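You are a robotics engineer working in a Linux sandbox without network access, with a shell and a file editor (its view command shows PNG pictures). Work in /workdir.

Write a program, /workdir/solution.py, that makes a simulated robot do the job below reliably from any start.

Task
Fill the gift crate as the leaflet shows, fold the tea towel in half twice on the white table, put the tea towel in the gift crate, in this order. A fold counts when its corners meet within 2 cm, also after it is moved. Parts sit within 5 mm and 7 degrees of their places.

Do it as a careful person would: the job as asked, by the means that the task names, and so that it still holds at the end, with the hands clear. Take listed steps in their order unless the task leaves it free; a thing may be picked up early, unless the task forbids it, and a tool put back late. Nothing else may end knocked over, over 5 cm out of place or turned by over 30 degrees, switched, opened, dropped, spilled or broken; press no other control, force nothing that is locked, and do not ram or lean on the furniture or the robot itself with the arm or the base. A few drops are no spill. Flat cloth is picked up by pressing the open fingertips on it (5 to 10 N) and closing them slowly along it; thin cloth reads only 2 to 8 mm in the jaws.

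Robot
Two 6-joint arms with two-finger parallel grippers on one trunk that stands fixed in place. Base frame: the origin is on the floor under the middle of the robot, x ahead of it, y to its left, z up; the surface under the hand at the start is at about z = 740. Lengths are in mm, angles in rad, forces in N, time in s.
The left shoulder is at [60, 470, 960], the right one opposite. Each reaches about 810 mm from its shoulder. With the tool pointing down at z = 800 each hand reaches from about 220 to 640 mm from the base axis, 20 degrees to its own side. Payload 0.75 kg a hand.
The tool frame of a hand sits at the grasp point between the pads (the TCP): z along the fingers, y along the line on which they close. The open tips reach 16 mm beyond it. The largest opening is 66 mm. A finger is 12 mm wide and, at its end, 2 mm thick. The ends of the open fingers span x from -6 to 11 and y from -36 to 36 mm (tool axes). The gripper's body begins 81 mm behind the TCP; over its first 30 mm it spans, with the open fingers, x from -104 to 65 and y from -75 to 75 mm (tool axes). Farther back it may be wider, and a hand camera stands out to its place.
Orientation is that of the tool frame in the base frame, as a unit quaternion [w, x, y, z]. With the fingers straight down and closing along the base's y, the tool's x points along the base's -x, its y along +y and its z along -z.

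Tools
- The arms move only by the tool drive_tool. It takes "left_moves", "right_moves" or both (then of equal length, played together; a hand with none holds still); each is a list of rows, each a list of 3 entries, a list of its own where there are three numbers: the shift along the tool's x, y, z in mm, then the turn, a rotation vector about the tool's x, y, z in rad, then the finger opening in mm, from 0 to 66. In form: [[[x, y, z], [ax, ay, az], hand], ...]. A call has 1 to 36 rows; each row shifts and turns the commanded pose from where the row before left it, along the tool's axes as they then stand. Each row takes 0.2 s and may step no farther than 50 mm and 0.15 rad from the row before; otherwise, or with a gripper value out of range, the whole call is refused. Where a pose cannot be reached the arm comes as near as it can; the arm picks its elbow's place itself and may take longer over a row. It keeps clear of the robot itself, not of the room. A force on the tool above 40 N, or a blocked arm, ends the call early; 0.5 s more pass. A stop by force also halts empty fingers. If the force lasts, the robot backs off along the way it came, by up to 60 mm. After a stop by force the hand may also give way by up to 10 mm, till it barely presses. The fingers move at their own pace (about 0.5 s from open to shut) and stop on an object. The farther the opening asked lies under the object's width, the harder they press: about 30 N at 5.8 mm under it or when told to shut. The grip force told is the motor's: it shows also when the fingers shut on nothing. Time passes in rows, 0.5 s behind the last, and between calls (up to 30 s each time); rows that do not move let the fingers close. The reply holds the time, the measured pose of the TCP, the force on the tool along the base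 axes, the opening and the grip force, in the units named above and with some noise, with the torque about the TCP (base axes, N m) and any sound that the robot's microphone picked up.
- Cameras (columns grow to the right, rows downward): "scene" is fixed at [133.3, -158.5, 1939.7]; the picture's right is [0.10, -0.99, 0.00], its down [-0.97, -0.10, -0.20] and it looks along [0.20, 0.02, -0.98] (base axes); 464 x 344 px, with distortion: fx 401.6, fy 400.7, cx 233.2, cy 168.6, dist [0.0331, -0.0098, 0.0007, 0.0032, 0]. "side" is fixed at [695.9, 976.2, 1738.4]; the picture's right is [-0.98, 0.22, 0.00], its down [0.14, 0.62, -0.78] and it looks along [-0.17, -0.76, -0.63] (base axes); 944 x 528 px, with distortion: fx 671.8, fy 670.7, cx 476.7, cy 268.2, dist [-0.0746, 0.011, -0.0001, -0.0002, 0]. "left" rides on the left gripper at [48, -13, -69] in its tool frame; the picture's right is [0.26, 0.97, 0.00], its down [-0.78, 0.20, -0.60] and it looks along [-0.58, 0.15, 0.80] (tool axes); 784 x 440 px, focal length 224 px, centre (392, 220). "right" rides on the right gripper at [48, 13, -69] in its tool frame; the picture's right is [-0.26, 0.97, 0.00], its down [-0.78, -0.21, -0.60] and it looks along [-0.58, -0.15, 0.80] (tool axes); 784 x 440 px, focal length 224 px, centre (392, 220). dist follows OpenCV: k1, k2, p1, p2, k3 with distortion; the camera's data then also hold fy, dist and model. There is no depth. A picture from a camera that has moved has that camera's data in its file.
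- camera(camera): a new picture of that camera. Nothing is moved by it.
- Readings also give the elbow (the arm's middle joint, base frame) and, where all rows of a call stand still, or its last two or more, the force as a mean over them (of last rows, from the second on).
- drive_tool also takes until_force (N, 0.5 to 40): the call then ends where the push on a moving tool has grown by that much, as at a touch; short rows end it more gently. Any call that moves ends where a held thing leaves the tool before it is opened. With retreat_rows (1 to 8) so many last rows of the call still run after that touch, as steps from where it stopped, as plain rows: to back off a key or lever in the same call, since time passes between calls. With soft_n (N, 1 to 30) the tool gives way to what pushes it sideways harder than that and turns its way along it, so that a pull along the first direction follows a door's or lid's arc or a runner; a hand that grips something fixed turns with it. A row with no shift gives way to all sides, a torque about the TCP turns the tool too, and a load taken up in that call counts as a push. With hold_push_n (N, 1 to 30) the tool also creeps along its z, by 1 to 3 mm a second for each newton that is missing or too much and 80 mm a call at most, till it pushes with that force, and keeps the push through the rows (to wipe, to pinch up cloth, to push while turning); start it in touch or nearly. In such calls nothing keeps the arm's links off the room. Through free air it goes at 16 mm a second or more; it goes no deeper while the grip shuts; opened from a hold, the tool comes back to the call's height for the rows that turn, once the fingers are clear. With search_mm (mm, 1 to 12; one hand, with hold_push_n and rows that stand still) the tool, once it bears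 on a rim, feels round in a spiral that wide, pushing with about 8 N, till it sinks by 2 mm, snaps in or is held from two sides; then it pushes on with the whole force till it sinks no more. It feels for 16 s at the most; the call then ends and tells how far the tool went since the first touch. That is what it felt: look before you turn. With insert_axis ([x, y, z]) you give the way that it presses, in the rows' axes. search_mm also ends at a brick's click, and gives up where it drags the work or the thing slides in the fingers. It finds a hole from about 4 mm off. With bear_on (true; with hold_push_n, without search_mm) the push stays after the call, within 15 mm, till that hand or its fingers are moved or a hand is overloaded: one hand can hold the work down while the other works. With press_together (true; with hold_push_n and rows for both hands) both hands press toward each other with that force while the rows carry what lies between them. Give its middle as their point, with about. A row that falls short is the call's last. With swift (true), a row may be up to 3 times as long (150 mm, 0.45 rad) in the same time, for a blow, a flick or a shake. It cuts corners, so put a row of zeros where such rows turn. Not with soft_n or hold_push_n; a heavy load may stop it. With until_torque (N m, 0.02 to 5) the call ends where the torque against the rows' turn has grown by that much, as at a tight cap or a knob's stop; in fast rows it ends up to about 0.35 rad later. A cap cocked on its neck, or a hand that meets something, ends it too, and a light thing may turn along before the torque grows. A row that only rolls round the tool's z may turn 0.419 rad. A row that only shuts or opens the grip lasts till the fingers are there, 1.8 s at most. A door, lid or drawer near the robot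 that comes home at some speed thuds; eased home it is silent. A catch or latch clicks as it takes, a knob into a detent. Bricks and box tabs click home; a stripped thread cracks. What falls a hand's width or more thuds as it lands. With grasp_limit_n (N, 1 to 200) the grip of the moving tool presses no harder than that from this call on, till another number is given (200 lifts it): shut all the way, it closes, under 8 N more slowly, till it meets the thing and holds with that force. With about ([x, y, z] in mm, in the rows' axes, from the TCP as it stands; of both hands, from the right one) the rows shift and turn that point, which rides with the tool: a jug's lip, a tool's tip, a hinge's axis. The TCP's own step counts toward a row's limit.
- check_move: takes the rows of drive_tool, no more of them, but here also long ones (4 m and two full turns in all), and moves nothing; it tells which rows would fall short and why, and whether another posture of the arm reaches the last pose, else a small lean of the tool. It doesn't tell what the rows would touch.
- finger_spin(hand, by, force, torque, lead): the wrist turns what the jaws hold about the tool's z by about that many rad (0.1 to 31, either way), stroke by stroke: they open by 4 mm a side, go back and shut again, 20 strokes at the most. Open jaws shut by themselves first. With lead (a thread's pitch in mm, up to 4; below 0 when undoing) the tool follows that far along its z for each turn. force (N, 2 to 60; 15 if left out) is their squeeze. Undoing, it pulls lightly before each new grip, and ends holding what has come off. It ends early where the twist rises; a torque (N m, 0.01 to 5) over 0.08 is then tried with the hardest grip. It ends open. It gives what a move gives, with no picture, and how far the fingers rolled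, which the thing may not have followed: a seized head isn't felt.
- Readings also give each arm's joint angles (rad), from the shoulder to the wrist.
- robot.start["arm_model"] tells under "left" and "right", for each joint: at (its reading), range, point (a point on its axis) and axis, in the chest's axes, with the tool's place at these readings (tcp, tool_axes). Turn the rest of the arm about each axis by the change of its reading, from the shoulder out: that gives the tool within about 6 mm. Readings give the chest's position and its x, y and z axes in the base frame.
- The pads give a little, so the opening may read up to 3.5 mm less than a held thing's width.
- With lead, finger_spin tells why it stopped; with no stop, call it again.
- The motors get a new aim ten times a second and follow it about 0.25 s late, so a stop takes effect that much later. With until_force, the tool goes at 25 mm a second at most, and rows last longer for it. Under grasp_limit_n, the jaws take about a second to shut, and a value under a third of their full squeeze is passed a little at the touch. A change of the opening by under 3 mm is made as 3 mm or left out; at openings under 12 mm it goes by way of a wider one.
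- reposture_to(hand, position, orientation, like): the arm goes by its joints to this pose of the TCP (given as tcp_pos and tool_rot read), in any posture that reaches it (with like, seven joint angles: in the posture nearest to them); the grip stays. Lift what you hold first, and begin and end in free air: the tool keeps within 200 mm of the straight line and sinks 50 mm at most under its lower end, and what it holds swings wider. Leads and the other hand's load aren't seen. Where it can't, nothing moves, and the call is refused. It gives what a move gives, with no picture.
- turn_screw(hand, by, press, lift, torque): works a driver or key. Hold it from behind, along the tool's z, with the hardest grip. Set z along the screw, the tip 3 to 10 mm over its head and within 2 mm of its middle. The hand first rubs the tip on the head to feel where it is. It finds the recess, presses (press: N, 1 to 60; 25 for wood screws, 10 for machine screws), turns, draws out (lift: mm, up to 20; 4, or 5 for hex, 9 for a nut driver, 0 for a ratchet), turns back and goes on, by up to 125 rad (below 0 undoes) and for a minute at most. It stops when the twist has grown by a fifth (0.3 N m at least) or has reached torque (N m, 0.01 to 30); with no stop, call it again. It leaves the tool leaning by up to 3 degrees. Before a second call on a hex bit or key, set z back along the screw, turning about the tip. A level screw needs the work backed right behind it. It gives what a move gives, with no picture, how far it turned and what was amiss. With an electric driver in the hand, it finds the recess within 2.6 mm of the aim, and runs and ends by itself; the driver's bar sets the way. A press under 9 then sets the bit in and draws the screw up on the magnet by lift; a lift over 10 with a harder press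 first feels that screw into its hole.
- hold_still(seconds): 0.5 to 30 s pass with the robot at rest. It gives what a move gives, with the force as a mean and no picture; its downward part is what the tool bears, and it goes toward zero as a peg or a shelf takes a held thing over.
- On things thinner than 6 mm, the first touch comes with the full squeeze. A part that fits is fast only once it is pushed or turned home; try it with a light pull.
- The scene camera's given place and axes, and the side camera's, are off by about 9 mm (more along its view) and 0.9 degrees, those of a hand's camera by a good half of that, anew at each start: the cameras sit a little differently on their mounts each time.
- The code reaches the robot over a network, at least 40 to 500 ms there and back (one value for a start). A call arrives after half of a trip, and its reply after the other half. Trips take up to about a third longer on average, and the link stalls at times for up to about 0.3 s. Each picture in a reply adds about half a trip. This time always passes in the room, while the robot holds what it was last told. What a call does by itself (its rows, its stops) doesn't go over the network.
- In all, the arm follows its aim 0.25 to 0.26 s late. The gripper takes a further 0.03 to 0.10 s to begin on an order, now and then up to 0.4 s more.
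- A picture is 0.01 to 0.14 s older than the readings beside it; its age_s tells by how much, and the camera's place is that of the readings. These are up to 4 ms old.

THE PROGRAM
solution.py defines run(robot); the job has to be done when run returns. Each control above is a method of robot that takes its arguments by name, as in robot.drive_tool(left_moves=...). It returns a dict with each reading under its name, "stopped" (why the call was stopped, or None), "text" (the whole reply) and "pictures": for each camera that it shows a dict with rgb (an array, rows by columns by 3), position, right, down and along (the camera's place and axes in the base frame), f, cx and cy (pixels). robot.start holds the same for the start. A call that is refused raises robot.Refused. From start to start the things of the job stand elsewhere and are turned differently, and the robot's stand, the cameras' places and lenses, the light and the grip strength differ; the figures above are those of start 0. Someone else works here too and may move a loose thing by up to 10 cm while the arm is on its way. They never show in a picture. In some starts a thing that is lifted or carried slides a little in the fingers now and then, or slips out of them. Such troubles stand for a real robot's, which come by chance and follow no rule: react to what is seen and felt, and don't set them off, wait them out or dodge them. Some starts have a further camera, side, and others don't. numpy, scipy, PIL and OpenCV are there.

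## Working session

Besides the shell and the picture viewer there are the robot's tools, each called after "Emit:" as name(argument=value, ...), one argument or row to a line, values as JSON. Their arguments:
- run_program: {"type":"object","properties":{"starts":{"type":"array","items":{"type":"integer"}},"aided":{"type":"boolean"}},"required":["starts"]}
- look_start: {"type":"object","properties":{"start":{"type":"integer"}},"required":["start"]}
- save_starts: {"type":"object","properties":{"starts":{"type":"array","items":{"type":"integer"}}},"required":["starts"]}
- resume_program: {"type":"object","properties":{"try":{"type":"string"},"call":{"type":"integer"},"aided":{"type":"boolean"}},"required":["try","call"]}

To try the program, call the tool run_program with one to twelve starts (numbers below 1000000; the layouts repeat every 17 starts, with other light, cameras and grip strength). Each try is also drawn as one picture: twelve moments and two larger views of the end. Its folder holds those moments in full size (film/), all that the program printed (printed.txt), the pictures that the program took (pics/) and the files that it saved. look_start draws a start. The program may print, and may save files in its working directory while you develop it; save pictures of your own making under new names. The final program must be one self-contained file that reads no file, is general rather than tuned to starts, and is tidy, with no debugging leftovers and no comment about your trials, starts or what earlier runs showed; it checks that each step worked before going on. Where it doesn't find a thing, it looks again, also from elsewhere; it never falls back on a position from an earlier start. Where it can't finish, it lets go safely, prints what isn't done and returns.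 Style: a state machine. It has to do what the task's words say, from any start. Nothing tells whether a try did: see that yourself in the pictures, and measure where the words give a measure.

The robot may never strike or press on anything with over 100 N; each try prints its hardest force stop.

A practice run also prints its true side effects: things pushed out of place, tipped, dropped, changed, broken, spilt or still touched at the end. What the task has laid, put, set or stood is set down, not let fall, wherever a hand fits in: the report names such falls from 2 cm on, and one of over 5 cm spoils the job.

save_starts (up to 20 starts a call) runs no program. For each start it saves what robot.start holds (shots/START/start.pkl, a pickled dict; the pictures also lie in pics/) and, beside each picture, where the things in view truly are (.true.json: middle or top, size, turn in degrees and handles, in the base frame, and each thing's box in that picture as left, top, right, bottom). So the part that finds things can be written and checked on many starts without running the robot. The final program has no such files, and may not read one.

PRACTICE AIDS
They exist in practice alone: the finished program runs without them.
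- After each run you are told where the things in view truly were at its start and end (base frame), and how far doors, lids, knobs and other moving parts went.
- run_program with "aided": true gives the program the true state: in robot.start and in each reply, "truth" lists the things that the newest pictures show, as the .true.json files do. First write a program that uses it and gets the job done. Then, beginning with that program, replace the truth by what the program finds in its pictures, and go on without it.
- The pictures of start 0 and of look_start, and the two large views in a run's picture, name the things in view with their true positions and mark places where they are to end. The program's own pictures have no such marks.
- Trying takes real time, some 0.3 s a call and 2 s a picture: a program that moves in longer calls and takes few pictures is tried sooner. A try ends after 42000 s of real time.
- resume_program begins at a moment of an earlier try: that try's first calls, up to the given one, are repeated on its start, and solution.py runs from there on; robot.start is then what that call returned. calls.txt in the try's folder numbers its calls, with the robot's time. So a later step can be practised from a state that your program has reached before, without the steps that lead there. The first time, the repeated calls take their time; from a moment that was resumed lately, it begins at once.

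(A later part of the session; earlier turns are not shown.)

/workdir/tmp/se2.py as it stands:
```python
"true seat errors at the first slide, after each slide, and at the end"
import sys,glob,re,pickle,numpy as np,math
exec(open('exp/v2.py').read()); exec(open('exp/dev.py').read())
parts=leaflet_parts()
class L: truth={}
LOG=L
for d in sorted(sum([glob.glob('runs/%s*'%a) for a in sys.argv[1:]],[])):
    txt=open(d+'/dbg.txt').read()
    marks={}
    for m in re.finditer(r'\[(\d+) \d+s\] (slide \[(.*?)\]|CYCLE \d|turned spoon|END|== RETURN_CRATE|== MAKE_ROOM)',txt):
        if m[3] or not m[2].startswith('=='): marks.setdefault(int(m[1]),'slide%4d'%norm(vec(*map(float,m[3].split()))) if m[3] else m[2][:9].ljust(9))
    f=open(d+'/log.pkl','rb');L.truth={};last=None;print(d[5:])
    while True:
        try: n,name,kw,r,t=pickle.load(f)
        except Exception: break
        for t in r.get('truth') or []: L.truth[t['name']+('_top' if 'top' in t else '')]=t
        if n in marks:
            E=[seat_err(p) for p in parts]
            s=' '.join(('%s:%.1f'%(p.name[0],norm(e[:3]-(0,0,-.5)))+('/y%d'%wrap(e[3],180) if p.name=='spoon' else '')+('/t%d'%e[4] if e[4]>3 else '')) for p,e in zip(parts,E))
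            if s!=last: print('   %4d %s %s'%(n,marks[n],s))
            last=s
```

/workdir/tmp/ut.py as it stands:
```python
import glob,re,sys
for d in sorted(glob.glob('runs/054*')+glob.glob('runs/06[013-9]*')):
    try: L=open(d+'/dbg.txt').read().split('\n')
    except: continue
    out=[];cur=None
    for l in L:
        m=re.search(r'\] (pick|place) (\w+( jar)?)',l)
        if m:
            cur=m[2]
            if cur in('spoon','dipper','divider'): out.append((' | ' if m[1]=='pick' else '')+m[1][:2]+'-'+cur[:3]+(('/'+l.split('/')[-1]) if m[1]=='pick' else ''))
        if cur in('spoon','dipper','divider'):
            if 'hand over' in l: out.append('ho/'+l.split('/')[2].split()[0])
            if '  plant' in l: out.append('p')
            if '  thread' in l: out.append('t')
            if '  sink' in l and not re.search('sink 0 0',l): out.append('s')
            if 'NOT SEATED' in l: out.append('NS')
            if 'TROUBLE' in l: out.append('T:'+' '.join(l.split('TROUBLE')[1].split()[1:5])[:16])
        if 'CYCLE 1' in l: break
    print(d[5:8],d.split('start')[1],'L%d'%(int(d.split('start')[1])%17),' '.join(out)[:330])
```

```bash
cd /workdir; python tmp/se2.py 063_ 2>&1 | cut -c1-200; python tmp/ut.py 063 2>&1 | cut -c1-220 | head -60
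```

```text
063_start400
    281 CYCLE 1   d:1.7 r:2.8 p:1.8 y:2.8 g:1.5 s:2.6/y-1/t4 d:1.4
063_start401
    292 CYCLE 1   d:1.2 r:0.1 p:1.8 y:1.4 g:0.6 s:2.7/y-1 d:1.9
    554 CYCLE 2   d:1.7 r:0.9 p:2.7 y:1.9 g:1.3 s:2.2/y-1 d:2.8
063_start402
     78 slide 180 d:0.6 r:296.3 p:403.9 y:349.2 g:359.5 s:677.4/y4 d:641.3
     88 slide   3 d:2.0 r:352.5 p:398.2 y:287.5 g:484.0 s:840.7/y3 d:799.7
    349 CYCLE 1   d:1.7 r:0.9 p:2.0 y:0.3 g:1.8 s:1.0/y-1 d:1.0
    580 CYCLE 2   d:1.7 r:0.9 p:2.0 y:0.3 g:1.8 s:1.0/y-1 d:1.3
063_start403
     75 slide 119 d:0.6 r:348.6 p:302.5 y:324.1 g:337.8 s:707.8/y-16 d:658.9
     84 slide   3 d:0.6 r:377.2 p:409.9 y:285.8 g:346.0 s:824.6/y-16 d:774.6
    307 CYCLE 1   d:0.9 r:0.3 p:0.7 y:3.3 g:1.4 s:3.4/y-1/t4 d:1.7/t4
063_start404
    333 CYCLE 1   d:1.6 r:2.0 p:1.2 y:3.6 g:1.5 s:0.9/y0 d:2.7
063_start405
    291 CYCLE 1   d:1.1 r:4.3 p:1.3 y:2.2 g:1.1 s:0.9/y0 d:1.5
    682 CYCLE 2   d:1.1 r:4.3 p:1.3 y:2.2 g:1.1 s:0.9/y0 d:0.6
   1109 END       d:1.1 r:3.4 p:1.3 y:2.0 g:1.1 s:0.9/y0 d:0.6
063_start406
    109 slide 213 d:0.9 r:0.4 p:215.3 y:254.9 g:335.3 s:573.1/y-84 d:514.7
    121 slide   0 d:0.8 r:0.7 p:397.2 y:195.8 g:208.5 s:765.1/y-83 d:697.4
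    331 CYCLE 1   d:0.8 r:0.7 p:1.7 y:0.4 g:1.6 s:1.4/y0 d:2.4
    685 CYCLE 2   d:0.8 r:0.7 p:1.7 y:0.4 g:1.6 s:3.2/y0 d:1.5
063_start407
     74 slide 106 d:1.4 r:211.2 p:177.8 y:189.8 g:412.8 s:489.1/y-16 d:428.0
     83 slide   1 d:1.4 r:183.4 p:284.6 y:143.1 g:519.2 s:594.3/y-16 d:534.3
    288 CYCLE 1   d:1.4 r:2.6 p:0.5 y:1.6 g:0.1 s:2.6/y0/t4 d:1.2
063_start410
    316 CYCLE 1   d:1.5 r:0.9 p:1.0 y:1.2 g:1.0 s:0.6/y0 d:1.0
    547 CYCLE 2   d:1.5 r:0.9 p:1.0 y:1.2 g:1.0 s:0.6/y0 d:0.2
063_start411
    343 CYCLE 1   d:0.9 r:1.6 p:1.0 y:2.3 g:1.4 s:1.7/y0 d:2.0/t4
063_start414
    376 CYCLE 1   d:1.1 r:3.1 p:3.3 y:3.0 g:3.6 s:0.7/y0 d:2.7/t4
   1358 END       d:1.1 r:3.1 p:3.3 y:3.0 g:2.6 s:0.7/y0 d:2.7/t4
063_start415
    130 slide 215 d:2.0 r:0.1 p:2.4 y:340.4 g:222.5 s:542.8/y-70 d:478.8
    142 slide   4 d:1.7 r:0.9 p:2.7 y:189.9 g:82.7 s:742.3/y-70 d:670.5
    303 CYCLE 1   d:1.7 r:0.9 p:2.7 y:2.3 g:2.0 s:1.0/y0 d:0.3
    622 END       d:1.7 r:0.9 p:2.7 y:1.3 g:2.0 s:1.0/y0 d:0.3
054 170 L0  | pi-div/w6 ho/w6 pl-div t  | pi-spo/w7 ho/w4 pl-spo  | pi-dip/w7 ho/w19 pl-dip s s s s s s
054 171 L1  | pi-div/w6 ho/w6 pl-div t  | pi-spo/w7 ho/w4 pl-spo  | pi-dip/w7 ho/w19 pl-dip
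054 172 L2  | pi-div/w6 ho/w6 pl-div t  | pi-spo/w7 ho/w4 pl-spo s s s s s s s s s s s s s s s s s  | pi-dip/w7 ho/w19 pl-dip
054 173 L3  | pi-div/w6 ho/w6 pl-div t  | pi-spo/w7 ho/w4 pl-spo  | pi-dip/w7 ho/w19 pl-dip
054 174 L4  | pi-div/w6 ho/w6 pl-div t  | pi-spo/w7 ho/w4 pl-spo  | pi-dip/w7 ho/w19 pl-dip s s s s s s s s NS  | pi-dip/w19 T:the fingers miss T:no hand can take T:no hand can take T:no hand can take  | pi-dip/w7 T:it i
054 175 L5  | pi-div/w6 ho/w6 pl-div t  | pi-spo/w7 ho/w4 pl-spo  | pi-dip/w7 ho/w19 pl-dip
054 177 L7  | pi-div/w6 ho/w6 pl-div t  | pi-spo/w7 ho/w4 pl-spo  | pi-dip/w7 ho/w19 pl-dip
054 178 L8  | pi-div/w6 ho/w6 pl-div t  | pi-spo/w7 ho/w4 pl-spo  | pi-dip/w7 ho/w19 pl-dip
054 181 L11  | pi-div/w6 ho/w6 pl-div t  | pi-spo/w7 ho/w4 pl-spo  | pi-dip/w7 ho/w19 pl-dip
054 182 L12  | pi-div/w6 ho/w6 pl-div t  | pi-spo/w7 ho/w4 pl-spo  | pi-dip/w7 ho/w19 pl-dip T:it does not lie
054 185 L15  | pi-div/w6 ho/w6 pl-div t t  | pi-spo/w7 ho/w4 pl-spo s s s s s s  | pi-dip/w7 ho/w19 pl-dip s s s s s s s s s s s s s s s s s s NS  | pi-dip/w19 pl-dip
054 186 L16  | pi-div/w6 ho/w6 pl-div t  | pi-spo/w7 ho/w4 pl-spo s s  | pi-dip/w7 ho/w19 pl-dip
060 187 L0  | pi-div/w6 ho/w6 pl-div t  | pi-spo/w7 ho/w4 pl-spo  | pi-dip/w7 ho/w19 pl-dip
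060 189 L2  | pi-div/w6 ho/w6 pl-div t  | pi-spo/w7 ho/w4 pl-spo  | pi-dip/w7 ho/w19 pl-dip T:it is out of T:row 1 steps fart T:row 1 steps fart
060 191 L4  | pi-div/w6 ho/w6 pl-div t  | pi-spo/w7 ho/w4 pl-spo  | pi-dip/w7 ho/w19 pl-dip s s s s
060 193 L6  | pi-div/w6 ho/w6 pl-div t  | pi-spo/w4 ho/w7 pl-spo s s s s s s s s s  | pi-dip/w7 ho/w19 pl-dip s s s s s s s s s s s s s s s s s s s s s s s s s
060 194 L7  | pi-div/w6 ho/w6 pl-div t  | pi-spo/w7 ho/w4 pl-spo  | pi-dip/w7 ho/w19 pl-dip
060 196 L9  | pi-div/w6 ho/w6 pl-div t  | pi-spo/w20 T:it is not where  | pi-spo/w7 ho/w4 pl-spo  | pi-dip/w7 ho/w19 pl-dip
060 197 L10  | pi-div/w6 ho/w6 pl-div t  | pi-spo/w7 ho/w4 pl-spo s s s s s s  | pi-dip/w7 ho/w19 pl-dip
060 199 L12  | pi-div/w6 ho/w6 pl-div t  | pi-spo/w7 ho/w4 pl-spo s s s s s s s s  | pi-dip/w7 ho/w19 pl-dip T:the hands cannot T:row 1 steps fart T:row 1 steps fart
060 200 L13  | pi-div/w6 ho/w6 pl-div t  | pi-spo/w7 ho/w4 pl-spo  | pi-dip/w7 ho/w19 pl-dip T:it is out of T:row 1 steps fart T:row 1 steps fart
060 201 L14  | pi-div/w6 ho/w6 pl-div t  | pi-spo/w7 ho/w4 pl-spo s s s s s s  | pi-dip/w7 ho/w19 pl-dip
060 202 L15  | pi-div/w6 ho/w6 pl-div t  | pi-spo/w7 ho/w4 pl-spo  | pi-dip/w7 ho/w19 pl-dip T:it has left the
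060 220 L16  | pi-div/w6 ho/w6 pl-div t  | pi-spo/w7 ho/w4 pl-spo s s s s s s  | pi-dip/w7 ho/w19 pl-dip
061 377 L3  | pi-div/w6 T:stopped in row 4  | pi-div/w6 ho/w6 pl-div t  | pi-spo/w7 ho/w4 pl-spo p  | pi-dip/w7 ho/w19 pl-dip p
061 378 L4  | pi-div/w6 ho/w6 pl-div t  | pi-spo/w7 ho/w4 pl-spo p s s s s s  | pi-dip/w7 ho/w19 pl-dip p NS T:no hand can take T:it is out of T:it is out of T:it is out of T:it is out of T:it is out of T:it is out of NS
061 379 L5  | pi-div/w6 ho/w6 pl-div t  | pi-spo/w7 ho/w4 pl-spo p  | pi-dip/w7 ho/w19 pl-dip p NS
061 380 L6  | pi-div/w6 ho/w6 pl-div t  | pi-spo/w7 ho/w4 pl-spo p  | pi-dip/w7 ho/w19 pl-dip p
061 382 L8  | pi-div/w6 ho/w6 pl-div t  | pi-spo/w7 ho/w4 pl-spo p  | pi-dip/w7 ho/w19 pl-dip p
061 383 L9  | pi-div/w6 ho/w6 pl-div t  | pi-spo/w7 ho/w4 pl-spo p  | pi-dip/w7 ho/w19 pl-dip p
061 385 L11  | pi-div/w6 ho/w6 pl-div t  | pi-spo/w7 ho/w4 pl-spo p p p p p  | pi-dip/w7 ho/w19 pl-dip p NS T:no hand can take T:no hand can take T:it is nowhere to T:it is nowhere to T:no hand can take T:it is nowhere t
061 386 L12  | pi-div/w6 ho/w6 pl-div t t t T:stopped in row 4 pl-div T:stopped in row 3 pl-div T:stopped in row 3 pl-div T:stopped in row 3 pl-div T:stopped in row 3 pl-div T:stopped in row 3 pl-div T:stopped in row 2 p
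061 387 L13  | pi-div/w6 ho/w6 pl-div t  | pi-spo/w7 ho/w4 pl-spo p p p p p p p p  | pi-dip/w7 ho/w19 pl-dip p s s s
061 388 L14  | pi-div/w6 T:there is no room T:there is no room T:there is no room T:there is no room T:there is no room T:there is no room T:there is no room T:there is no room T:no hand can take T:it is nowhere to T:it 
061 389 L15  | pi-div/w6 ho/w6 pl-div t  | pi-spo/w7 ho/w4 pl-spo p p s s s s s s s s s s s s s s NS  | pi-spo/w4 T:the fingers miss  | pi-spo/w7 T:the fingers miss  | pi-spo/w7 T:the fingers miss  | pi-spo/w7 T:the fing
061 390 L16  | pi-div/w6 ho/w6 pl-div t  | pi-spo/w7 ho/w4 pl-spo p p p p  | pi-dip/w7 ho/w19 pl-dip p NS  | pi-spo/w4 pl-spo p
063 400 L9  | pi-div/w6 ho/w6 pl-div t  | pi-spo/w7 ho/w4 pl-spo p p  | pi-dip/w7 ho/w19 pl-dip p p
063 401 L10  | pi-div/w6 ho/w6 pl-div t  | pi-spo/w7 ho/w4 pl-spo p p p  | pi-dip/w7 ho/w19 pl-dip p p
063 402 L11  | pi-div/w6 ho/w6 pl-div t  | pi-spo/w7 ho/w4 pl-spo p p  | pi-dip/w7 ho/w19 pl-dip p p
063 403 L12  | pi-div/w6 ho/w6 pl-div t  | pi-spo/w7 ho/w4 pl-spo p p p  | pi-dip/w7 ho/w19 pl-dip p p
063 404 L13  | pi-div/w6 ho/w6 pl-div t  | pi-spo/w7 ho/w4 pl-spo p p p p p  | pi-dip/w7 ho/w19 pl-dip p p
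063 405 L14  | pi-div/w6 ho/w6 pl-div t  | pi-spo/w7 ho/w4 pl-spo p p  | pi-dip/w7 ho/w19 pl-dip p p
063 406 L15  | pi-div/w6 ho/w6 pl-div t  | pi-spo/w7 ho/w4 pl-spo p p  | pi-dip/w7 ho/w19 pl-dip p p
063 407 L16  | pi-div/w6 ho/w6 pl-div t  | pi-spo/w7 ho/w4 pl-spo p p  | pi-dip/w7 ho/w19 pl-dip p p
063 410 L2  | pi-div/w6 ho/w6 pl-div t  | pi-spo/w7 ho/w4 pl-spo p p  | pi-dip/w7 ho/w19 pl-dip p p
063 411 L3  | pi-div/w6 ho/w6 pl-div t  | pi-spo/w7 ho/w4 pl-spo p p p p p p p  | pi-dip/w7 ho/w19 pl-dip p p
063 414 L6  | pi-div/w6 ho/w6 pl-div t t t t  | pi-spo/w7 ho/w20 pl-spo p p  | pi-dip/w7 ho/w19 pl-dip p p
063 415 L7  | pi-div/w6 ho/w6 pl-div t  | pi-spo/w7 ho/w4 pl-spo p p  | pi-dip/w7 ho/w19 pl-dip p p
```

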